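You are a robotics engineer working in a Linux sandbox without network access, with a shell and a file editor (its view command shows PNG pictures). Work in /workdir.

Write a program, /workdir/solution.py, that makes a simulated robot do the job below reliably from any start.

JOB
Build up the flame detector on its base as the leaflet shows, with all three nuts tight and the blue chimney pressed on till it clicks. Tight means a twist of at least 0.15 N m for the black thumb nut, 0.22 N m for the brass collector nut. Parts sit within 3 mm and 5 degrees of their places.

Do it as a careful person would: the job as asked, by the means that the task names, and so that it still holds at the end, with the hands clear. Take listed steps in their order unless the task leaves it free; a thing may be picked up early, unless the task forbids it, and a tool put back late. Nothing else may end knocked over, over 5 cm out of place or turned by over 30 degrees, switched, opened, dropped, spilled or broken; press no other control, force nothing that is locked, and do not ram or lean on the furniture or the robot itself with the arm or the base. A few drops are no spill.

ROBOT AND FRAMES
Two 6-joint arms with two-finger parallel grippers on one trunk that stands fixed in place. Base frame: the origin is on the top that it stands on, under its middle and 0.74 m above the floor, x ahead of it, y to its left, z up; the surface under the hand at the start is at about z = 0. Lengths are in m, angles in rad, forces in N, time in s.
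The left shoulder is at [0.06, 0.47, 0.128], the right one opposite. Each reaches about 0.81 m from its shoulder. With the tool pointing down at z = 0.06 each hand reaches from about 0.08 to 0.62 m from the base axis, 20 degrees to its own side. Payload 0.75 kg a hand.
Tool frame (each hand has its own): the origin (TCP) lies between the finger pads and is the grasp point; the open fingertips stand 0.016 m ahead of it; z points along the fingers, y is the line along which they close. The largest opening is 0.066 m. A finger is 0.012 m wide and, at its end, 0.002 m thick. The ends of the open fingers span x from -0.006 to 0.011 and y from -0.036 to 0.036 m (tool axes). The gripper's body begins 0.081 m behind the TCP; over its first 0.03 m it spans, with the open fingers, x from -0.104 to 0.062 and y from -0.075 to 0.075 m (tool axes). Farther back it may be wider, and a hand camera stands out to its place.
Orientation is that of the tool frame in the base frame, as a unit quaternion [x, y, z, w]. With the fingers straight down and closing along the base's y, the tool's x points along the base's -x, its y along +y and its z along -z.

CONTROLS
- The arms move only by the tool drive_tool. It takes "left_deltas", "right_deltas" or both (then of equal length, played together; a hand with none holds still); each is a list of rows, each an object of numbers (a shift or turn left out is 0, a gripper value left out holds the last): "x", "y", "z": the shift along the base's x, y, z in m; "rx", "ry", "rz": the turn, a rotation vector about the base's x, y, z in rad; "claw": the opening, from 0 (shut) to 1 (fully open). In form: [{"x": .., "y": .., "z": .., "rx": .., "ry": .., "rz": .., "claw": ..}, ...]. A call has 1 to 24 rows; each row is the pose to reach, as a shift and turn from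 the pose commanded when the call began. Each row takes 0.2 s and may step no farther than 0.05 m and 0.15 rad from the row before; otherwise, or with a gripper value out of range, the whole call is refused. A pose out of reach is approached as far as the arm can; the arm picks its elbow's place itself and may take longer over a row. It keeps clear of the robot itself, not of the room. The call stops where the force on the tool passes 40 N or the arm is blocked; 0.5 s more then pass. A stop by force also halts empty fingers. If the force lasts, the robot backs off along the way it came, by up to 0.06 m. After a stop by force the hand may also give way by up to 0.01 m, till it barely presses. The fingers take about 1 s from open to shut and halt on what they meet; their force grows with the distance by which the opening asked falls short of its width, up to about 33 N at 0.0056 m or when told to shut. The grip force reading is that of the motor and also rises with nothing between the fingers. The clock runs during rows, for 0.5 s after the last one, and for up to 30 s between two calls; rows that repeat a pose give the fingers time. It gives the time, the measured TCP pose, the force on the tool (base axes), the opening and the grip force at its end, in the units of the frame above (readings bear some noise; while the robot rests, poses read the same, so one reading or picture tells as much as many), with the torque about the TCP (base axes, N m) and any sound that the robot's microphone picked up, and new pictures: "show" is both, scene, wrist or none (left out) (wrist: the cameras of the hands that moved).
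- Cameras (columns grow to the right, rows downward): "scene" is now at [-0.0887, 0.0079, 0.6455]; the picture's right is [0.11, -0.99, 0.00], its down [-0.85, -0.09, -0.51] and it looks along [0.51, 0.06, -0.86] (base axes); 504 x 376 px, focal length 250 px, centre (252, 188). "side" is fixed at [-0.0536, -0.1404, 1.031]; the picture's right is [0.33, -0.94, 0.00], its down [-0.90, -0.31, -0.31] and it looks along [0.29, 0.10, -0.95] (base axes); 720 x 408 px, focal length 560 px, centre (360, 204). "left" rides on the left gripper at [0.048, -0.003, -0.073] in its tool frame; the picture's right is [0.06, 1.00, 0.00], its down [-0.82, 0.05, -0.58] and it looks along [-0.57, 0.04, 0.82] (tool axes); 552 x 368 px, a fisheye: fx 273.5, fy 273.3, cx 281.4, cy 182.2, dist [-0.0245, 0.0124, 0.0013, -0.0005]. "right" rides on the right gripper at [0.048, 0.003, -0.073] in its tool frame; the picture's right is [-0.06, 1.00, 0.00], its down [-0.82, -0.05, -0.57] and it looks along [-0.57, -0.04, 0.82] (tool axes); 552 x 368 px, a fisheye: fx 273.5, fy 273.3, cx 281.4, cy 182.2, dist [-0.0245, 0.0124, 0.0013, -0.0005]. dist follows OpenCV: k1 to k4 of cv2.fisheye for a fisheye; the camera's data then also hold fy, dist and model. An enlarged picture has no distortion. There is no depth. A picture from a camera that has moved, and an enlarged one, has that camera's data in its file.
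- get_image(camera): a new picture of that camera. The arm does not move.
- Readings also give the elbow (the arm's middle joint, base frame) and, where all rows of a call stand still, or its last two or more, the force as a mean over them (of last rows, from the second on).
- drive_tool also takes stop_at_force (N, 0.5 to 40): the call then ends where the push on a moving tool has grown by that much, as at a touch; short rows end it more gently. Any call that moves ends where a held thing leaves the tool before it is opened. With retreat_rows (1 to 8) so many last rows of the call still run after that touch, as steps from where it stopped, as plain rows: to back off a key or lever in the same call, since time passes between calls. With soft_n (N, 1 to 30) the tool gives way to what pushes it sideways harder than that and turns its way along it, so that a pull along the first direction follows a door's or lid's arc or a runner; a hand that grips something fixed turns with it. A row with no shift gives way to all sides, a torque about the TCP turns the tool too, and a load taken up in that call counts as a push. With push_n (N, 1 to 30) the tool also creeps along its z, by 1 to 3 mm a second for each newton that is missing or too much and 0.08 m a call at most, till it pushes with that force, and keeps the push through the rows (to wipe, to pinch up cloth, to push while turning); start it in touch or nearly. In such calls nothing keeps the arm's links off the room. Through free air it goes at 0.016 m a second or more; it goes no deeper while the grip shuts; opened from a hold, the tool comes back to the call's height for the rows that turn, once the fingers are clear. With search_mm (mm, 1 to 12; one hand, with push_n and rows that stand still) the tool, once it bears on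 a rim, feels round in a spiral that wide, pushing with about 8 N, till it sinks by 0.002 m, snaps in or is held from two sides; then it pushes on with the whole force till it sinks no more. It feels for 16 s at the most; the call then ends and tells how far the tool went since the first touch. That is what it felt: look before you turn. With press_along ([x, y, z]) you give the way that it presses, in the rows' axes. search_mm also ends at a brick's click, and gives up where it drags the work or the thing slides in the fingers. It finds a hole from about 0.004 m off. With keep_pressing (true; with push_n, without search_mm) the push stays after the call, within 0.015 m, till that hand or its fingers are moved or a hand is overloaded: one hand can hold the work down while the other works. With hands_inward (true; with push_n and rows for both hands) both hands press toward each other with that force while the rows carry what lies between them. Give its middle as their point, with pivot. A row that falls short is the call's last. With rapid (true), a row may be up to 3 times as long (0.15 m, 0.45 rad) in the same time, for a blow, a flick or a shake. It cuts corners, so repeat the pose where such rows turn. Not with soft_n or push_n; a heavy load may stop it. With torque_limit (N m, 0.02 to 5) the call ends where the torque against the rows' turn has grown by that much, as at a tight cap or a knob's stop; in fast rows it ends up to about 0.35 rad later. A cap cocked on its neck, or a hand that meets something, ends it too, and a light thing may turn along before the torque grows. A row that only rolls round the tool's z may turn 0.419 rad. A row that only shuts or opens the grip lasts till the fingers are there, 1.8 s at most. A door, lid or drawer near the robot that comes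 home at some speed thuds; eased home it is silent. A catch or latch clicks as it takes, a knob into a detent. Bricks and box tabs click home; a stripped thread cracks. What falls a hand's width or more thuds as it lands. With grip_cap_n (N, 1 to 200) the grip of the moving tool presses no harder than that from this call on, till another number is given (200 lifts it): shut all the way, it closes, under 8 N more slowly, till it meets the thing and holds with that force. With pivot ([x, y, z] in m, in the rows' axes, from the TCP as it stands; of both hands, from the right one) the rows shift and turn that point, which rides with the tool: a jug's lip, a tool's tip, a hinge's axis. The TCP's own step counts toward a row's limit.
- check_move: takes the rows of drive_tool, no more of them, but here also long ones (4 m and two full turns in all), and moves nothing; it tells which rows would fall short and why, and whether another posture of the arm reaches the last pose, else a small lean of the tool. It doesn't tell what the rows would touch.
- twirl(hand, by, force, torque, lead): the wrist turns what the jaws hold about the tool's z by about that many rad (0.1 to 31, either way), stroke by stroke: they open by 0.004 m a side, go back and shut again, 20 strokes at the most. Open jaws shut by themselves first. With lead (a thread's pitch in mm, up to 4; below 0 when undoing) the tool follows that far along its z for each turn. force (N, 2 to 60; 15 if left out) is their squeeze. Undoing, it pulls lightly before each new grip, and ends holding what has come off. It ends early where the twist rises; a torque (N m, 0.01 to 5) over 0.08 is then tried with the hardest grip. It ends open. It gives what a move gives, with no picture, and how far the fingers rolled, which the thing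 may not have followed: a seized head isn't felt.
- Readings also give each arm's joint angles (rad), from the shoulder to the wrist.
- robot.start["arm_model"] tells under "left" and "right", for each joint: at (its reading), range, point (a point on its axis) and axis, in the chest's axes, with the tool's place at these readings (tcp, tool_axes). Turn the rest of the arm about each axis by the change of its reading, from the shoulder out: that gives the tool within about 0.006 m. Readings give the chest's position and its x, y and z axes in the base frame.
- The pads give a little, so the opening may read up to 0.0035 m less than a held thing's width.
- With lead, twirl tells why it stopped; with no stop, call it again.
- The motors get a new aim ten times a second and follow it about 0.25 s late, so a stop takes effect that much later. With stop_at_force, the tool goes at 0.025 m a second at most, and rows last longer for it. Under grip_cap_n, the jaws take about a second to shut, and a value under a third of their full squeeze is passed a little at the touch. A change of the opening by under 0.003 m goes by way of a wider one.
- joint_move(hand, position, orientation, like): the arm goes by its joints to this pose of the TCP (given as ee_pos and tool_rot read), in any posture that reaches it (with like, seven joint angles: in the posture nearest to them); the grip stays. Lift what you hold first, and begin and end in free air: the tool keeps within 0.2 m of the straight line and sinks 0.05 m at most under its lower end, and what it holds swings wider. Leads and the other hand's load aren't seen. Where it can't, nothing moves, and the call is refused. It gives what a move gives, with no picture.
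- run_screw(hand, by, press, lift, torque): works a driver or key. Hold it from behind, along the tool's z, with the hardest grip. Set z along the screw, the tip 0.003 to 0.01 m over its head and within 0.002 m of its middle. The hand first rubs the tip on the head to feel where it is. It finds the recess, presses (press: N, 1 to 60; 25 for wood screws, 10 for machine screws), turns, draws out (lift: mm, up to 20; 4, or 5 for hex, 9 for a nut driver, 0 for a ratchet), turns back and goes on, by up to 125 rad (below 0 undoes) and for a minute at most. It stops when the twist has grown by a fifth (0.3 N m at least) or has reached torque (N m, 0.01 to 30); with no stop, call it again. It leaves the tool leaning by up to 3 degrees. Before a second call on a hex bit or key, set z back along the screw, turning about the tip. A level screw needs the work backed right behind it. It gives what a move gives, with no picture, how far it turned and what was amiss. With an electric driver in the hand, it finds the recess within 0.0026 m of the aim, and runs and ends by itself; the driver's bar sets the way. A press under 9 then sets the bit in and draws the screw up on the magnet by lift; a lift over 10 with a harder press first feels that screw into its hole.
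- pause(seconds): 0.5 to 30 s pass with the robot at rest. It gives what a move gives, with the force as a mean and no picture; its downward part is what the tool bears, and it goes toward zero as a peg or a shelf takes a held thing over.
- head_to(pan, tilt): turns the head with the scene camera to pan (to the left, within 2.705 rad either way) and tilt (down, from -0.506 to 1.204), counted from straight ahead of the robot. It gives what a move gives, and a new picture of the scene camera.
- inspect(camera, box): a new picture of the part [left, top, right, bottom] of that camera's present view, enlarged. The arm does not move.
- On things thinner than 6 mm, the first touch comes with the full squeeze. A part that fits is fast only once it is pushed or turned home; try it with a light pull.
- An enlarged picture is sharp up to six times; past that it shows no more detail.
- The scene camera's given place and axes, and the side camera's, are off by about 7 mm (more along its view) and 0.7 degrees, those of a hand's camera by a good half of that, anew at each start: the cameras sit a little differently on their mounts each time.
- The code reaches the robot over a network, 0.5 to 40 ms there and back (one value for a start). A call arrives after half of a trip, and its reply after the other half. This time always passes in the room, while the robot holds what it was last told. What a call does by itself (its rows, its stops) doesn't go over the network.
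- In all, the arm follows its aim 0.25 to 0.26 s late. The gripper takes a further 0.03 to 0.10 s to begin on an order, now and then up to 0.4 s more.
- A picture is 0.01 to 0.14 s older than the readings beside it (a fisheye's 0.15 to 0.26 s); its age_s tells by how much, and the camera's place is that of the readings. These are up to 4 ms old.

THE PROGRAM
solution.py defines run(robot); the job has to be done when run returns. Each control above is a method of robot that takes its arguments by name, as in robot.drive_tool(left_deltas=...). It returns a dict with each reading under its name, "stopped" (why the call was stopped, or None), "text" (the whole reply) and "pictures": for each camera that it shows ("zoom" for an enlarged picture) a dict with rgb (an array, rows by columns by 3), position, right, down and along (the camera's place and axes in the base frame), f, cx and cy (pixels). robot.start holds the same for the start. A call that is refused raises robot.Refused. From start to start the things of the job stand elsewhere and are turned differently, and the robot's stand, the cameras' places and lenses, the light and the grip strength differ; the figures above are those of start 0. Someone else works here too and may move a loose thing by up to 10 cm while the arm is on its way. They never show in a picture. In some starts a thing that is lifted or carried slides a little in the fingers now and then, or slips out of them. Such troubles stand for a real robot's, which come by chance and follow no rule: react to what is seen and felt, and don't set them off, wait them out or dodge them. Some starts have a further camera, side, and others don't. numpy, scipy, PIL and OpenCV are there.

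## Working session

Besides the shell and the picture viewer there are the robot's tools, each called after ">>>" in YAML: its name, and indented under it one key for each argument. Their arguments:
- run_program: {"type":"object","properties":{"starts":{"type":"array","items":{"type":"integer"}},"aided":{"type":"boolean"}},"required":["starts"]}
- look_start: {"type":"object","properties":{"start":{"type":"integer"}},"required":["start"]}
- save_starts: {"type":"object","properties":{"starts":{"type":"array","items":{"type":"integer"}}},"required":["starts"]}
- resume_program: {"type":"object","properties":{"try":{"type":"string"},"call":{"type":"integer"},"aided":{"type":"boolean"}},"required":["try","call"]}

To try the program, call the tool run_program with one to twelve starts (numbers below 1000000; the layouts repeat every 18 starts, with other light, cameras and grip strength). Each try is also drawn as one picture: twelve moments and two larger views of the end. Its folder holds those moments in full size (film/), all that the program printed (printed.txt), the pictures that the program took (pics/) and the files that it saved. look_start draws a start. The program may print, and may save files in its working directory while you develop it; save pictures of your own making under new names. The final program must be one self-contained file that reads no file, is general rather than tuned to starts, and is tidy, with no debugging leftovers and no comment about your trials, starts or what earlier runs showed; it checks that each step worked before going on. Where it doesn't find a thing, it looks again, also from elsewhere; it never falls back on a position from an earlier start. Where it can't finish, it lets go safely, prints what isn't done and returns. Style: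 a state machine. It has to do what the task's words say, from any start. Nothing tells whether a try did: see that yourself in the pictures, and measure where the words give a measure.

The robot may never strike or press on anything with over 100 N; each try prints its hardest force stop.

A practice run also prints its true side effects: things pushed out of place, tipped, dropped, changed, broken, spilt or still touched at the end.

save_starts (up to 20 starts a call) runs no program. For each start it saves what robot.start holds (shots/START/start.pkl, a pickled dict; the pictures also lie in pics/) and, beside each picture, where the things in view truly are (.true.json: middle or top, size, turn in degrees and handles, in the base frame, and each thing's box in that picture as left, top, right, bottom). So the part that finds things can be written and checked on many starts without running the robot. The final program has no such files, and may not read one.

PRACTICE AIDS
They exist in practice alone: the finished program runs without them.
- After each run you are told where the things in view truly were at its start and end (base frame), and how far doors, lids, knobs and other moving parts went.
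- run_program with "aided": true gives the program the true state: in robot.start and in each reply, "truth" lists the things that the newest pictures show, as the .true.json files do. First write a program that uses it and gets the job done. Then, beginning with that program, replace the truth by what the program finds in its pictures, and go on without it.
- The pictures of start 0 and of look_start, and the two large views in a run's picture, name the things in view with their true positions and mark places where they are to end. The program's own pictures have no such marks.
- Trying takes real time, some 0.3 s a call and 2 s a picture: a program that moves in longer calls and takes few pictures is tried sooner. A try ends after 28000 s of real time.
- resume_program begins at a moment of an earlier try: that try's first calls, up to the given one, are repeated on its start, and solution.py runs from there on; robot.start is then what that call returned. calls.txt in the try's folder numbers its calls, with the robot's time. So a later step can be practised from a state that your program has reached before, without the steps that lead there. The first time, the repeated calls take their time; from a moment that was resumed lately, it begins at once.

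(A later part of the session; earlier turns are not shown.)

```bash
cd /workdir && cat src/e_plan.py src/f_scene.py
```

```text
# ---------------------------------------------------------------------------
# What stands on the table, and planning the hands' poses among it
# ---------------------------------------------------------------------------

ROOMY = 8 * MM
NOTHING = (np.inf, None)


class Backdrop:
    """What stands behind the work, known by the line where it begins on the table: it is taken to be both a wall as
    high as the tub and a board that leans back like the leaflet."""

    def __init__(self, ys=(0.0,), xs=(1.0,)):
        self.ys, self.xs = ys, xs

    def distance(self, points):
        beyond, z = points[:, 0] - np.interp(points[:, 1], self.ys, self.xs), points[:, 2]
        wall = np.maximum(-beyond, z - 78 * MM)
        board = np.maximum(z * np.sin(27 * DEG) - beyond * np.cos(27 * DEG), z - 0.27)
        return np.minimum(wall, board)


class World:
    def __init__(self, arms):
        self.base, self.fitted, self.loose, self.boards, self.backdrop = None, [], [], [], Backdrop()
        self.robot = [(POLE, np.eye(4))] + [(ARM_FOOT, pose([*arm.shoulder[:2], 0])) for arm in arms]

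    def assembly(self):
        """The base with what is fitted to it, in the base's frame."""
        return Body(*BASE.members, *[(thing.kind.body, thing.T) for thing in self.fitted])

    def fixtures(self):
        return self.boards + ([(self.assembly(), self.base)] if self.base is not None else [])

    def ground(self, point):
        """The height of what a part at this place would lie on."""
        column = grid([point[0]], [point[1]], np.arange(52.5, 0, -1) * MM)
        inside = np.zeros(len(column), bool)
        for body, T in self.fixtures():
            if length(T[:2, 3] - point[:2]) < 0.14:
                inside |= body.distance(apply(inv(T), column)) < 0
        return column[inside, 2].max(initial=-0.5 * MM) + 0.5 * MM

    def met(self, eye, ray, height):
        """The point on a line of sight that is this high over what lies beneath it."""
        point = eye + ray * (height - eye[2]) / ray[2]
        return point + ray * self.ground(point) / ray[2]

    def hovering(self, kind, T):
        """How far a part at this pose is above what lies beneath its lowest side."""
        points = apply(T, kind.points)
        lowest = points[:, 2].min()
        return lowest - self.ground(points[points[:, 2] < lowest + 2 * MM].mean(0))

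    def rested(self, kind, T, eye):
        """The pose moved along the line of sight until the part lies on something."""
        for _ in range(2):
            ray = apply(T, kind.middle) - eye
            T = shifted(T, -ray * self.hovering(kind, T) / ray[2])
        return T

    def spare(self, points, margins, without=None):
        """The least room that these points have beyond their margins."""
        least = min(ROOMY, (np.minimum(points[:, 2], self.backdrop.distance(points)) - margins).min())
        solids = [(body, T, T[:2, 3], 0.14) for body, T in self.robot + self.fixtures()]
        solids += [(thing.kind.body, thing.T, thing.middle[:2], thing.kind.radius)
                   for thing in self.loose if thing is not without]
        for body, T, centre, radius in solids:
            near = np.hypot(*(points[:, :2] - centre).T) < radius + margins + ROOMY
            if body is not POLE:
                near &= points[:, 2] < 0.19
            if near.any():
                least = min(least, (body.distance(apply(inv(T), points[near])) - margins[near]).min())
        return least

    def room(self, T, opening, without=None, load=np.zeros((0, 3))):
        """The room that a hand has at this pose, with these points of a load in the tool frame."""
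        points = np.vstack([hand_points(round(opening, 3)), load])
        return self.spare(apply(T, points), MM + 0.06 * np.linalg.norm(points - FINGERTIP * Z, axis=1), without)


def cramp(room):
    """The cost of having only this much room."""
    return np.inf if room < -3.5 * MM else (max(0, 5 * MM - room) / (4 * MM)) ** 2


def strain(arm, T):
    """The cost of a tool pose: near the joints' limits, leaning, or with the camera looking from low down."""
    q = arm.joints(T)
    leeway, lean = arm.leeway(q), np.arccos(np.clip(-T[2, 2], -1, 1))
    if leeway < 0.08:
        return np.inf
    sight = T[2, :3] @ [0.45, 0, -0.89]
    return 5 * max(0, 0.35 - leeway) + (lean / 0.7) ** 2 + 0.04 * q[5] ** 2 + 3 * max(0, 0.5 - sight)


def cheapest(options, further, patience=np.inf):
    """Of (cost, option) pairs, the best (cost, result) once further(option) has given more cost and the result."""
    winner = NOTHING
    for tried, (cost, option) in enumerate(sorted(options, key=lambda pair: pair[0])):
        if cost >= winner[0] or (tried > patience and winner is not NOTHING):
            break
        more, result = further(option)
        if cost + more < winner[0]:
            winner = cost + more, result
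    return winner


def hold_of(kind, turn, lean, depth):
    """The part's pose in the tool frame for a grasp turned about the part's axis and leaning from it."""
    return inv(pose(kind.waist, about_z(turn) @ about_y(lean) @ DOWN) @ pose([-kind.aside, 0, depth - FINGERTIP]))


def squeezed(kind, held):
    """The pose in the tool frame that a part takes up once the pads press on it."""
    across = heading(held[1, :3])
    R = swing(held[:3, :3] @ level(across + kind.off_flat(across)), Y) @ held[:3, :3]
    return pose(apply(held, kind.waist) * [1, 0, 1] - R @ kind.waist, R)


def fitting(kind, target, held, like):
    """The tool pose that brings a held part to the target; a round part keeps the tool turned much as like is."""
    if kind.keyed:
        return target @ inv(held)
    R = like[:3, :3] @ held[:3, :3]
    return pose(target[:3, 3], swing(R[:, 2], target[:3, 2]) @ R) @ inv(held)


def on_table(kind, R):
    """The pose of a part that is turned so and touches the table, with its middle over the origin."""
    T = pose(-R @ kind.middle, R)
    return shifted(T, -apply(T, kind.points)[:, 2].min() * Z)


def layings(kind, held):
    """Ways to lay a held part on the table, upright or on its side, as (cost, tool pose, the part's pose at rest).
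    A squat part may be let go short of that pose and falls the rest of the way."""
    rests = [(0, np.eye(3))]
    if not kind.keyed and not kind.two_ended:
        rests += [(8, about_y(np.pi / 2) @ about_z(side * np.pi / 2 - heading(held[1, :3]))) for side in (1, -1)]
    for cost, R in rests:
        pointing = R @ held[2, :3]
        for short in np.array([0, 15, 28] if kind.radius < kind.width else [0]) * DEG:
            T = on_table(kind, rot(unit(np.cross(pointing, -Z)) * min(short, angle(pointing, -Z))) @ R) @ inv(held)
            if apply(T, hand_points(round(kind.width + 8 * MM, 3)))[:, 2].min() > -MM:
                yield cost + 4 * short, T, on_table(kind, R)


def nearly_from_the_top(arm, held):
    return (0, None) if angle(held[:3, 2], -Z) < 62 * DEG else NOTHING


class Grasp:
    """A way to take a part: the arm, the part's pose in its tool, the opening, and the way in from above."""

    def __init__(self, arm, thing, held, opening):
        self.arm, self.held, self.opening = arm, held, min(opening, FULL_OPENING)
        T = thing.T @ inv(held)
        self.up = unit(Z - T[:3, 1] * T[2, 1])
        self.rise = (thing.points @ self.up).max() - (apply(T, hand_points(0)[-360:]) @ self.up).min() + 4 * MM

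    def tool(self, T, above=0.0):
        return shifted(T @ inv(self.held), self.up * above)


class Planner:
    def __init__(self, world, arms):
        self.world, self.arms = world, arms

    def seating(self, arm, step, held, without=None):
        """The best tool pose for letting a held part go on the assembly."""
        target = self.world.base @ step.raised(step.let_go)
        poses = [target @ pose(R=about_z(turn)) @ inv(held) for turn in all_round(1 if step.kind.keyed else 24)]

        def further(T):
            above = shifted(T, (step.clear - step.let_go + 25 * MM) * Z)
            if arm.leeway(arm.joints(above)) < 0:
                return NOTHING
            return cramp(self.world.room(T, step.kind.width + 8 * MM, without)), T
        return cheapest([(1.5 * strain(arm, T), T) for T in poses], further)

    def spots(self, thing):
        """Free places on the table, near the base, for putting a part down."""
        places = grid(np.arange(0.09, 0.4, 0.02), np.arange(-0.3, 0.31, 0.02), [0.02])
        places = places[np.argsort(np.linalg.norm(places - self.world.base[:3, 3], axis=1))]
        ring = np.array([level(a) * share for a in all_round(12) for share in (0.5, 1)]) * (thing.kind.radius + 0.02)
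        found = []
        for place in places:
            points = place + ring - 12 * MM * Z
            if len(found) < 10 and all(length(place - other) > 0.05 for other in found) \
                    and self.world.spare(points, np.zeros(len(points)), thing) > 2 * MM:
                found.append(place)
        return found

    def resting(self, arm, step, thing, held, spots, known):
        """The best pose at which to let a held part go on the table, so that it is easier to fit from there."""
        options = []
        for cost, T, rest in layings(thing.kind, held):
            for number, spot in enumerate(spots):
                for turn in all_round(12):
                    there = pose(spot * [1, 1, 0], about_z(turn))
                    key = number, turn if thing.kind.keyed or rest[2, 2] < 0.5 else None
                    options.append((cost + strain(arm, there @ T), (there @ T, key, there @ rest)))

        def further(option):
            T, key, rest = option
            cost = cramp(self.world.room(T, thing.kind.width + 8 * MM, thing))
            if cost < np.inf and key not in known:
                laid = Thing(thing.kind, rest)
                known[key] = (self.direct(step, laid, thing) if rest[2, 2] > 0.5 else
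                              self.grasping(laid, nearly_from_the_top, thing))[0]
            return (cost + known[key], T) if cost < np.inf else NOTHING
        return cheapest(options, further, patience=25)

    def parting(self, arm, thing, held):
        """A pose for laying a held part on the table just as it hangs."""
        options = []
        for spot in self.spots(thing):
            for turn in all_round(12):
                T = pose(spot, about_z(turn) @ arm.tool[:3, :3])
                T = shifted(T, -apply(T, np.vstack([apply(held, thing.kind.points), hand_points(0)]))[:, 2].min() * Z)
                options.append((min(50, strain(arm, T)), T))
        return cheapest(options, lambda T: (min(20, cramp(self.world.room(T, arm.opening + 8 * MM))), T))[1]

    def grasping(self, thing, onward, without):
        """The best grasp, counting the cost of going on with it: onward(arm, held)."""
        kind = thing.kind
        hovering = self.world.hovering(kind, thing.T)
        T = shifted(thing.T, -hovering * Z) if abs(hovering) < 4 * MM else thing.T
        start = heading(T[2, :3]) if abs(T[2, 2]) < 0.97 and not len(kind.flats) else 0.0
        options, known = [], {}
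        for turn in start + all_round(24):
            off_flat = abs(kind.off_flat(turn + np.pi / 2))
            slope = abs(T[2, :3] @ level(turn + np.pi / 2))
            if off_flat > (0.01 if kind.keyed else 1) or slope > 0.35:
                continue
            for lean in np.array([0, 12, 24, 36, 48, 60, 75, 90, 110, 130, 150]) * DEG:
                for signed in {lean, -lean}:
                    for shallow, depth in enumerate(kind.depths):
                        held = hold_of(kind, turn, signed, depth)
                        tool = T @ inv(held)
                        cost = 0.3 * lean + 2 * off_flat + 4 * slope + 0.7 * shallow
                        key = signed, depth, turn if kind.keyed else 0
                        if tool[2, 2] < -0.4:
                            options += [(cost + strain(arm, tool), (arm, held, key)) for arm in self.arms]

        def further(option):
            arm, held, key = option
            if kind.body.distance(apply(inv(held), hand_points(round(kind.width + 3 * MM, 3)))).min() < 0.4 * MM:
                return NOTHING
            choices = []
            for narrow, play in enumerate((15 * MM, 9 * MM)):
                grasp = Grasp(arm, Thing(kind, T), held, kind.width + play)
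                choices.append((cramp(self.world.room(grasp.tool(T), grasp.opening, without)) + 0.5 * narrow, grasp))
            cost, grasp = min(choices, key=lambda pair: pair[0])
            above = grasp.tool(T, grasp.rise)
            q = arm.joints(above) + arm.run_up(above)
            if cost == np.inf or arm.leeway(q) < 0:
                return NOTHING
            cost += min(3, cramp(self.world.room(arm.forward(q), grasp.opening, without)))
            if (arm, key) not in known:
                known[arm, key] = onward(arm, held)[0]
            return cost + known[arm, key], grasp
        return cheapest(options, further)

    def direct(self, step, thing, without):
        return self.grasping(thing, lambda arm, held: self.seating(arm, step, held, without), without)

    def plan(self, step, thing):
        """The best grasp for fitting a part, or failing that for moving it to where it can be fitted from."""
        cost, grasp = self.direct(step, thing, thing)
        if thing.kind.two_ended and thing.T[2, 2] < 0.3:
            turned = Thing(thing.kind, thing.T @ thing.kind.end_over_end)
            if self.direct(step, turned, thing)[0] < cost:
                thing.T, (cost, grasp) = turned.T, self.direct(step, turned, thing)
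        if grasp is None:
            spots, known = self.spots(thing), {}
            cost, grasp = self.grasping(thing, lambda arm, held: self.resting(arm, step, thing, held, spots, known),
                                        thing)
        if grasp is None:
            cost, grasp = self.grasping(thing, lambda arm, held: (30, None), thing)
        return cost, grasp

    def turning(self, step):
        """The arm, its tool's pose in the base's frame and the angle through which it can roll from there, for taking
        a part on its seat from straight above."""
        kind, options = step.kind, []
        for arm in self.arms:
            outward = arm.outward(self.world.base[:3, 3]) - heading(self.world.base[:3, 0])
            poses = [step.seat @ inv(hold_of(kind, outward + turn, 0, kind.depths[0] + MM))
                     for turn in np.arange(150, -151, -5) * DEG]
            costs = np.array([strain(arm, self.world.base @ T) + min(9, cramp(
                self.world.room(self.world.base @ T, kind.width + 7 * MM) + 2 * MM)) for T in poses])
            for count in range(6, 31, 2) if step.twist else (0,):
                options += [(costs[k:k + count + 1].max() + (20 / count if count else 0), (arm, poses[k], count * 5 * DEG))
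                            for k in range(len(poses) - count)]
        return min(options, key=lambda pair: pair[0])

    def viewpoint(self, arms, point, distance, turn=0.0, least_lean=0.0):
        """The best arm and pose for looking at a point from this far beyond the tool, turned from the plain view."""
        options = []
        for arm in arms:
            for lean in least_lean + np.array([0, 15, 30]) * DEG:
                for aside in wrap(all_round(12)):
                    R = about_z(arm.outward(point)) @ about_y(-lean) @ about_z(turn + aside) @ DOWN
                    for back in (0, 0.03, 0.06):
                        T = pose(point - R @ [-0.01, 0, distance + back], R)
                        options.append((strain(arm, T) + abs(aside) + 20 * back, (arm, T)))
        return cheapest(options, lambda option: (cramp(self.world.room(option[1], 0.05) - 3 * MM), option))

    def route(self, arm, goal, opening, load):
        """Poses through which the hand gets over to above the goal, no higher than it must."""
        start = arm.tool
        halfway = arm.forward((arm.joints(start) + arm.joints(goal)) / 2)
        hanging = max((np.vstack([hand_points(0), load]) @ -T[2, :3]).max() for T in (start, goal))
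        options = []
        for height in hanging + np.arange(0.06, 0.23, 0.02):
            ends = [shifted(T, max(0, height - T[2, 3]) * Z) for T in (start, goal)]
            detour = pose([0.21, (start[1, 3] + goal[1, 3]) / 2, max(T[2, 3] for T in ends)], halfway[:3, :3])
            options += [(10 * height, ends), (10 * height + 1, [ends[0], detour, ends[1]])]

        def further(poses):
            postures = [arm.joints(poses[0])] + [q for a, b in zip(poses, poses[1:]) for q in arm.line(a, b)]
            room = min(self.world.room(arm.forward(q), opening, None, load) for q in postures)
            return ((ROOMY - room) / (2 * MM)) ** 2 + 30 * max(0, -min(map(arm.leeway, postures))), poses
        return [shifted(T, SLACK * Z) for T in cheapest(options, further)[1]]


# ---------------------------------------------------------------------------
# Finding the things on the table
# ---------------------------------------------------------------------------

TABLE = grid([-0.03, 0.58], [-0.54, 0.54], [0.0])
WORK_AREA = grid([-0.02, 0.46], [-0.48, 0.48], [0, 0.05])
CELL = 0.75 * MM
TILE = np.array([126, 94])
PLAIN_FIRST = GASKET, BRASS_NUT, CHIMNEY, HOUSING, INSULATOR, THUMB_NUT, TUBE, JET
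LIKELY = 0.25


def overhead(pictures, T):
    """Pictures from one place, joined in the first one's light and redrawn as if the camera looked straight down.
    T is the first picture's pose."""
    eye, size = T[:3, 3], tuple((np.ptp(TABLE, axis=0)[1::-1] / CELL).astype(int))
    centre = (TABLE.max(0) - eye)[1::-1] / CELL
    down, rgb = pose(eye, np.column_stack([-Y, -X, -Z])), None

    def lens(f, cx, cy):
        return np.array([[f, 0, cx - 0.5], [0, f, cy - 0.5], [0, 0, 1]])
    for picture in pictures:
        turn = (inv(T @ inv(camera_pose(pictures[0])) @ camera_pose(picture)) @ down)[:3, :3]
        H = lens(picture["f"], picture["cx"], picture["cy"]) @ turn @ np.linalg.inv(lens(eye[2] / CELL, *centre))
        drawn = cv2.warpPerspective(picture["rgb"].astype(np.float32), H, size, borderValue=[np.nan] * 3,
                                    flags=cv2.INTER_LINEAR | cv2.WARP_INVERSE_MAP)
        if rgb is None:
            rgb = first = drawn
        else:
            gain = np.nanmedian((first[::4, ::4] + 1) / (drawn[::4, ::4] + 1), axis=(0, 1))
            rgb = np.where(np.isnan(drawn), rgb, drawn * gain)
    rgb = np.where(np.isnan(rgb), np.nanmedian(rgb[::8, ::8], axis=(0, 1)), rgb).clip(0, 255).astype(np.uint8)
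    return View(dict(rgb=rgb, f=eye[2] / CELL, cx=centre[0], cy=centre[1]), down)


def like_most_of(view, area):
    """Where the picture looks as most of this area does, in light or in soft shadow."""
    difference = cv2.blur(view.light, (3, 3)) - np.median(view.light[area][::7], axis=0)
    brighter = difference.mean(2)
    return (np.ptp(difference, axis=2) < 0.1) & (brighter > -0.25) & (brighter < 0.2)


def share_coloured(view, kind, T, hidden):
    """The share of the part's visible outline that is filled with its colour."""
    inside = view.covered(kind.body, T) & ~hidden
    return (view.coloured(kind.colour) & inside).sum() / max(inside.sum(), 1)


def candidates(view, world, kind, unexplained, screens, count):
    """Fits of a kind of part at the places where the picture has most of its colour, the likeliest first."""
    scale = view.f / view.depth(view.on_level(view.size / 2, 0.02))
    size = int(1.3 * kind.radius * scale) | 1
    pixels = (unexplained & view.coloured(kind.colour)).astype(np.float32)
    heat = cv2.GaussianBlur(pixels, (0, 0), size / 3)
    found = []
    for _ in range(count):
        _, warmth, _, pixel = cv2.minMaxLoc(heat)
        if warmth < 0.04:
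            break
        cv2.circle(heat, pixel, size * 4 // 5, 0, -1)
        middle = world.met(view.eye, view.ray(pixel), kind.middle[2])
        fitted = locate(view, kind.body, kind.ways_to_lie(middle, 12), 0.55 * kind.radius,
                        Belief([5 * MM, 5 * MM, 2 * MM], 8 * DEG, point=kind.middle), screens, 1, 6,
                        lambda T: world.rested(kind, T, view.eye))
        inside = view.covered(kind.body, fitted.T)
        fitted.support *= min(1.0, pixels[inside].sum() / max(0.5 * inside.sum(), 1))
        found.append(fitted)
    return sorted(found, key=lambda fitted: -fitted.support)


class Scene:
    """Surveys the table with the head's camera."""

    def __init__(self, robot, world):
        self.robot, self.world, self.pictures, self.doubted = robot, world, [], []

    def photograph(self):
        whole = self.robot.head_to(pan=0.0, tilt=1.08)["pictures"]["scene"]
        view = View(whole, camera_pose(whole))
        pixels = view.project(WORK_AREA)
        low, high = np.clip([pixels.min(0), pixels.max(0)], 0, view.size)
        counts = np.ceil((high - low - 8) / (TILE - 8)).astype(int)
        corners = grid(*[np.linspace(low[k], high[k] - TILE[k], counts[k]) for k in (0, 1)])
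        boxes = [[int(v) for v in (*corner, *(corner + TILE))] for corner in corners]
        self.pictures = [whole] + [self.robot.inspect(camera="scene", box=box)["pictures"]["zoom"] for box in boxes]

    def aligned_view(self, landmarks):
        """The overhead view, with the camera's pose corrected by things whose places are known."""
        T = camera_pose(self.pictures[0])
        view, body = overhead(self.pictures, T), Body(*landmarks)
        belief = Belief(np.array([5, 5, 8]) * MM, 0.6 * DEG, point=view.eye)
        found = fit([view], body, np.eye(4), belief, (), (30, 22, 16, 10, 6, 4, 3))
        return overhead(self.pictures, inv(found.T) @ T)

    def find_base(self, view):
        body = self.world.assembly()
        guesses = [pose([0.23, 0, BASE_FEET], about_z(a)) for a in np.arange(-28, 29, 4) * DEG]
        found = locate(view, body, guesses, 0.16, Belief([0.01, 0.01, MM], np.array([0.2, 0.2, 4]) * DEG),
                       adjust=lambda T: levelled(shifted(T, (T[:3, 3] - view.eye) * (BASE_FEET - T[2, 3]) /
                                                         (T[2, 3] - view.eye[2])), BASE_FEET))
        return levelled(found.T, BASE_FEET) if found.support > 0.3 else None

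    def find_boards(self, view):
        boards, belief = [], Belief([0.01, 0.01, MM], np.array([0.2, 0.2, 4]) * DEG)
        for body, side in ((HOUSING_BOARD, 1), (COLLECTOR_BOARD, -1)):
            place = self.world.base[:3, 3] * [1, 1, 0] + side * 0.26 * Y
            guesses = [pose(place, about_z(a)) for a in np.arange(-15, 16, 3) * DEG]
            found = locate(view, body, guesses, 0.07, belief,
                           adjust=lambda T: pose(view.on_level(view.project(T[:3, 3]), 0), T[:3, :3]))
            if found.support > 0.25:
                boards.append((body, levelled(found.T, 0)))
        return boards

    def find_backdrop(self, view, free):
        """Follows each column of the view from behind the work up to where the table shows."""
        first, last = [int(view.project(np.array([x, 0, 0]))[1]) for x in (0.55, self.world.base[0, 3] + 0.12)]
        shows = cv2.erode(free.astype(np.uint8), np.ones((5, 5)))[first:last] > 0
        rows = np.where(shows.any(0), shows.argmax(0), last - first).astype(np.float32)
        rows = first + cv2.dilate(median_filter(rows, 61)[None], np.ones((1, 25)))[0]
        points = np.array([view.on_level((column, rows[column]), 0) for column in range(len(rows) - 1, 0, -8)])
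        self.world.backdrop = Backdrop(points[:, 1], points[:, 0])
        return np.arange(view.size[1])[:, None] < rows + 4

    def find_parts(self, view):
        world = self.world
        table = like_most_of(view, np.ones(view.size[::-1], bool))
        known = np.any([view.covered(body, T, 3) for body, T in world.robot + [(world.assembly(), world.base)]], 0)
        plain = table.copy()
        for body, T in world.boards:
            top = view.covered(BOARD, T)
            rim = view.covered(BOARD, T, 4) & (cv2.erode(top.astype(np.uint8), np.ones((11, 11))) == 0)
            plain = np.where(view.covered(BOARD, T, 4), like_most_of(view, top) | (table & rim), plain)
            known |= view.covered(Body(*body.members[1:2]), T, 2)
        unexplained = ~plain & ~known & ~self.find_backdrop(view, table)
        unexplained = cv2.morphologyEx(unexplained.astype(np.uint8), cv2.MORPH_OPEN, np.ones((4, 4))) > 0
        world.loose = []
        for kind in PLAIN_FIRST:
            if kind is TUBE:
                unexplained &= ~np.any([view.covered(BOARD_LABEL, T) for _, T in world.boards] or [False], 0)
            wanted = sum(step.kind is kind for step in STEPS[len(world.fitted):])
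            for found in candidates(view, world, kind, unexplained, [], 2 * wanted + 4 if wanted else 0):
                thing = Thing(kind, kind.upright(found.T))
                others = world.loose + [other for other in self.doubted if other.kind is kind]
                if wanted and found.support > LIKELY \
                        and all(length(thing.middle - other.middle) > 14 * MM for other in others):
                    wanted -= 1
                    world.loose.append(thing)
                    inside = view.covered(kind.body, found.T, 4)
                    unexplained, table = unexplained & ~inside, table | inside
        self.find_backdrop(view, table)
```

```bash
cd /workdir && sed -n 1,270p src/g_job.py
```

```text
# ---------------------------------------------------------------------------
# The job as a state machine: each state is a method that gives the next one
# ---------------------------------------------------------------------------

SETBACKS_A_STEP = 12
BASE_CORNERS = grid([-0.04, 0.04], [-0.07, 0.07], [0.03])
SEEN = 0.3
GUIDING_FORCE = 8
CLICK_FORCE = 30
PAD_FRICTION = 0.55


class Job:
    def __init__(self, robot):
        self.arms = [Arm(robot, side) for side in ("left", "right")]
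        self.arm, self.other = self.arms
        self.world = World(self.arms)
        self.planner = Planner(self.world, self.arms)
        self.scene = Scene(robot, self.world)
        self.link = np.eye(4)       # from the watching arm's frame to the working arm's
        self.base = None            # the base as the working arm last saw it
        self.thing = None           # the part in work
        self.held = None            # its pose in the tool, while it is held
        self.fast = False           # whether it has been tightened or has clicked
        self.calibrated, self.setbacks = False, 0

    @property
    def step(self):
        return STEPS[len(self.world.fitted)]

    def run(self):
        state = self.survey
        while state is not None:
            try:
                state = state()
            except (Setback, self.arm.robot.Refused) as trouble:
                print(f"Step {len(self.world.fitted) + 1}: {trouble}.")
                self.setbacks += 1
                if state in (self.give_up, self.finish):
                    return
                state = self.recover if self.setbacks <= SETBACKS_A_STEP else self.give_up

    # ----- States

    def survey(self):
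        self.park()
        self.scene.survey()
        if self.world.base is None:
            raise Setback("the base is not to be seen")
        return self.choose if self.calibrated else self.calibrate

    def calibrate(self):
        """Each hand camera sees the base from several sides, which gives the offsets of the joints."""
        sightings, from_scene = [], self.world.base
        for arm in self.arms:
            self.employ(arm, from_scene[:3, 3], watched=False)
            found_fingers = False
            for turn, lean, distance in ((0, 0.4, 0.11), (0.9, 0.1, 0.08), (0, 0, 0.08), (-0.9, 0.1, 0.08)):
                self.go_and_look([arm], apply(self.world.base, 0.04 * Z), distance, turn, lean, 45 * MM)
                found_fingers = found_fingers or arm.find_fingers()
                view, T = arm.look(apply(self.world.base, BASE_CORNERS), 0.012), self.world.base
                guesses = [U @ pose(R=about_z(a)) for U in nearer_and_farther(view, T) for a in (-0.06, 0, 0.06)]
                found = locate(view, BASE, guesses, 0.035, Belief(0.02, 0.1), [arm.hand()], keep=4)
                if found.support > 0.45:
                    sightings.append((arm, arm.q, inv(found.T) @ arm.tool))
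                    self.solve_offsets(sightings, from_scene)
            if sum(seen[0] is arm for seen in sightings) < 2:
                raise Setback(f"the {arm.side} hand's camera does not find the base")
        self.scene.correct(self.world.base @ inv(from_scene))
        self.calibrated = True
        return self.choose

    def choose(self):
        """Chooses a part for the step and has a hand camera find just how it lies."""
        plans = [(*self.planner.plan(self.step, thing), thing)
                 for thing in self.world.loose if thing.kind is self.step.kind]
        if not plans:
            self.scene.look_elsewhere()
            raise Setback(f"no {self.step.kind.name} is to be seen")
        _, grasp, self.thing = min(plans, key=lambda plan: plan[0])
        distance = 0.04 + min(self.thing.kind.radius, 0.035)
        for turn in (0.0, 1.2):
            self.go_and_look([grasp.arm] if grasp else self.arms, self.thing.middle, distance, turn)
            if self.examine(rough=True):
                return self.pick
        self.scene.doubt(self.thing)
        raise Setback(f"the {self.thing.kind.name} is not where it was seen")

    def pick(self):
        thing, kind = self.thing, self.thing.kind
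        for _ in range(3):
            grasp, planned = self.planner.plan(self.step, thing)[1], thing.T
            if grasp is None:
                raise Setback(f"no hand can get at the {kind.name}")
            arm = grasp.arm
            self.employ(arm, thing.middle, watched=False)
            self.go(arm, grasp.tool(thing.T, grasp.rise + 4 * MM), grasp.opening)
            if not self.examine(rough=False):
                raise Setback(f"the {kind.name} is no longer where it was")
            if length(gap(planned, thing.T)[:3]) < 6 * MM and length(gap(planned, thing.T)[3:]) < 12 * DEG:
                break
        arm.settle(grasp.tool(thing.T, grasp.rise), 0.9 * MM, 3)
        goal = grasp.tool(thing.T)
        flat_on_table = apply(goal, FINGERTIP * Z)[2] - self.world.ground(apply(goal, [0, grasp.opening / 2, 0])) < 2 * MM
        for _ in range(2):
            to_go = gap(arm.tool, goal)[:3] @ -grasp.up
            if to_go > 2 * MM:
                arm.push(-grasp.up * (to_go + (4 * MM if flat_on_table else 0)), 7)
        if gap(arm.tool, goal)[:3] @ -grasp.up > 4 * MM:
            raise Setback(f"the fingers met something on their way to the {kind.name}")
        held = squeezed(kind, inv(arm.tool) @ thing.T)
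        arm.grip(0)
        if not self.holding():
            raise Setback(f"the fingers missed the {kind.name}")
        self.held = held
        self.world.loose.remove(thing)
        arm.rise(max(0.025, self.step.clear + BASE_FEET + 5 * MM - thing.T[2, 3] if thing.caught else 0))
        return self.carry

    def carry(self):
        """Sees how the part sits in the fingers, and whether it can be fitted as it is held."""
        arm, kind = self.arm, self.thing.kind
        T = arm.tool @ self.held
        view = arm.look(apply(T, kind.points), 7 * MM)
        found = self.find_held(view, T)
        if found.support > SEEN:
            self.held = inv(arm.tool) @ found.T
        return self.insert if self.planner.seating(arm, self.step, self.held)[1] is not None else self.set_down

    def insert(self):
        arm, step, kind = self.arm, self.step, self.step.kind
        like = self.planner.seating(arm, step, self.held)[1]
        self.employ(arm, like[:3, 3], watched=True)
        self.base = self.world.base
        self.go(arm, fitting(kind, self.target(step.clear + 9 * MM), self.held, like))
        self.observe_held()
        arm.clicked = False
        for _ in range(4):
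            for again in (step.clear > step.entry, False):
                goal = fitting(kind, self.target(step.entry + 3 * MM), self.held, like)
                arm.settle(goal, 0.45 * MM, 9, step.clear - step.entry, self.held[:3, 3])
                if again:
                    self.observe_held()
            for _ in range(3):
                before = self.seated(arm.tool @ self.held)[2, 3]
                stopped = arm.push(-self.base[:3, 2] * (before - step.let_go + 2 * MM), GUIDING_FORCE)["stopped"]
                after = self.seated(arm.tool @ self.held)[2, 3]
                if not stopped or after < step.let_go + 1.5 * MM or before - after < 1.5 * MM:
                    break
            self.observe_held()
            T = self.seated(arm.tool @ self.held)
            if T[2, 3] < step.entry - min(2.5 * MM, 0.4 * (step.entry - step.let_go)) and self.aside(T) < 2 * MM:
                self.fast = step.clicks and arm.clicked
                self.let_go(arm.tool @ self.held)
                return self.check
            arm.rise(step.clear + 4 * MM - T[2, 3])
            self.observe_held()
        return self.set_down

    def set_down(self):
        """Puts the held part on a free place of the table, to take it up afresh."""
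        arm, thing = self.arm, self.thing
        goal = self.planner.resting(arm, self.step, thing, self.held, self.planner.spots(thing), {})[1]
        if goal is None:
            goal = self.planner.parting(arm, thing, self.held)
        self.employ(arm, goal[:3, 3], watched=False)
        self.go(arm, shifted(goal, 10 * MM * Z))
        arm.push(-Z * (arm.tool[2, 3] - goal[2, 3] + 6 * MM), 4)
        thing.T, thing.caught = arm.tool @ self.held, False
        self.let_go(thing.T)
        self.world.loose.append(thing)
        self.setbacks += 1
        return self.choose if self.setbacks <= SETBACKS_A_STEP else self.give_up

    def check(self):
        """Sees how the part sits on the assembly."""
        step, kind = self.step, self.step.kind
        self.employ(self.arm, self.world.base[:3, 3], watched=True)
        found = self.observe_placed()
        if found.support < SEEN:
            self.go_and_look([self.arm], apply(self.world.base @ step.seat, kind.middle), 0.07, 0.8, watched=True)
            found = self.observe_placed()
        if found.support < SEEN:
            self.setbacks += 1
            return self.survey
        T = self.seated(found.T)
        high, tilt = T[2, 3] - step.seat[2, 3], angle(T[:3, 2], Z)
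        if self.aside(T) < 2.5 * MM and high < 1.5 * MM and tilt < 3.5 * DEG \
                and (self.fast or not (step.twist or step.clicks)):
            self.world.fitted.append(Thing(kind, levelled(T, step.seat[2, 3])))
            print(f"Step {len(self.world.fitted)} is done: the {kind.name} is in its place.")
            self.fast, self.setbacks = False, 0
            return self.choose if len(self.world.fitted) < len(STEPS) else self.finish
        self.thing, self.fast = Thing(kind, found.T, caught=True), False
        self.setbacks += 1
        if self.setbacks > SETBACKS_A_STEP:
            return self.give_up
        if (step.twist or step.clicks) and self.aside(T) < 2.5 * MM and tilt < 10 * DEG and T[2, 3] < step.entry:
            return self.screw if step.twist else self.press
        self.world.loose.append(self.thing)
        return self.pick

    def screw(self):
        """Turns a nut down stroke by stroke with a grip that slips once the nut bears, then tightens it."""
        step, kind = self.step, self.step.kind
        goal, span = self.straddle()
        arm, axis = self.arm, self.arm.forward(self.arm.q)[:3, 2]
        arm.drive([np.r_[SLACK / 2.5 * Z, 0, 0, 0]])
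        bearing = False
        for stroke in range(int(14 * 2 * np.pi / span)):
            if bearing:
                rolled = self.tighten(axis, span)
                bearing = rolled < span
            else:
                rolled = span
                self.roll(axis, span, 0, -Z * MM * (stroke < 2), 1.25 * step.twist / (PAD_FRICTION * kind.width))
                bearing = arm.torque @ -axis > 0.6 * step.twist
            if not self.holding():
                raise Setback(f"the {kind.name} has come off its thread")
            if self.fast:
                break
            drift = np.clip(0.4 * (goal - arm.tool)[:3, 3], -1.5 * MM, 1.5 * MM)
            self.roll(axis, -rolled, kind.width + 7 * MM, drift)
        self.let_go(self.thing.T)
        return self.check

    def press(self):
        self.straddle()
        arm = self.arm
        arm.grip(0)
        arm.clicked = False
        for _ in range(5):
            if arm.clicked or arm.force[2] > CLICK_FORCE:
                break
            arm.push(-6 * MM * Z, CLICK_FORCE)
        self.fast = arm.clicked
        arm.rise(-SLACK + 0.3 * MM * max(0.0, arm.force[2]))
        self.let_go(self.thing.T)
        return self.check

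    def recover(self):
        arm = self.arm
        if self.held is not None and self.holding():
            arm.rise(0.02)
            return self.carry
        self.held, self.fast = None, False
        arm.grip(arm.opening + 8 * MM)
        arm.rise(0.035)
        near_seat = self.calibrated and length((self.world.base @ self.step.seat - arm.tool)[:2, 3]) < 0.04
        return self.check if near_seat else self.survey

    def finish(self):
        self.park()
        print("The flame detector is built up.")

    def give_up(self):
        print("Not done:", ", ".join(step.kind.name for step in STEPS[len(self.world.fitted):]))
        arm = self.arm
        if self.held is not None and self.holding():
            goal = self.planner.parting(arm, self.thing, self.held)
            self.go(arm, shifted(goal, 10 * MM * Z))
            arm.push(-0.025 * Z, 4)
        self.held = None
        arm.grip(arm.opening + 8 * MM)
        arm.rise(0.05)
        self.park()

    # ----- Moving
```

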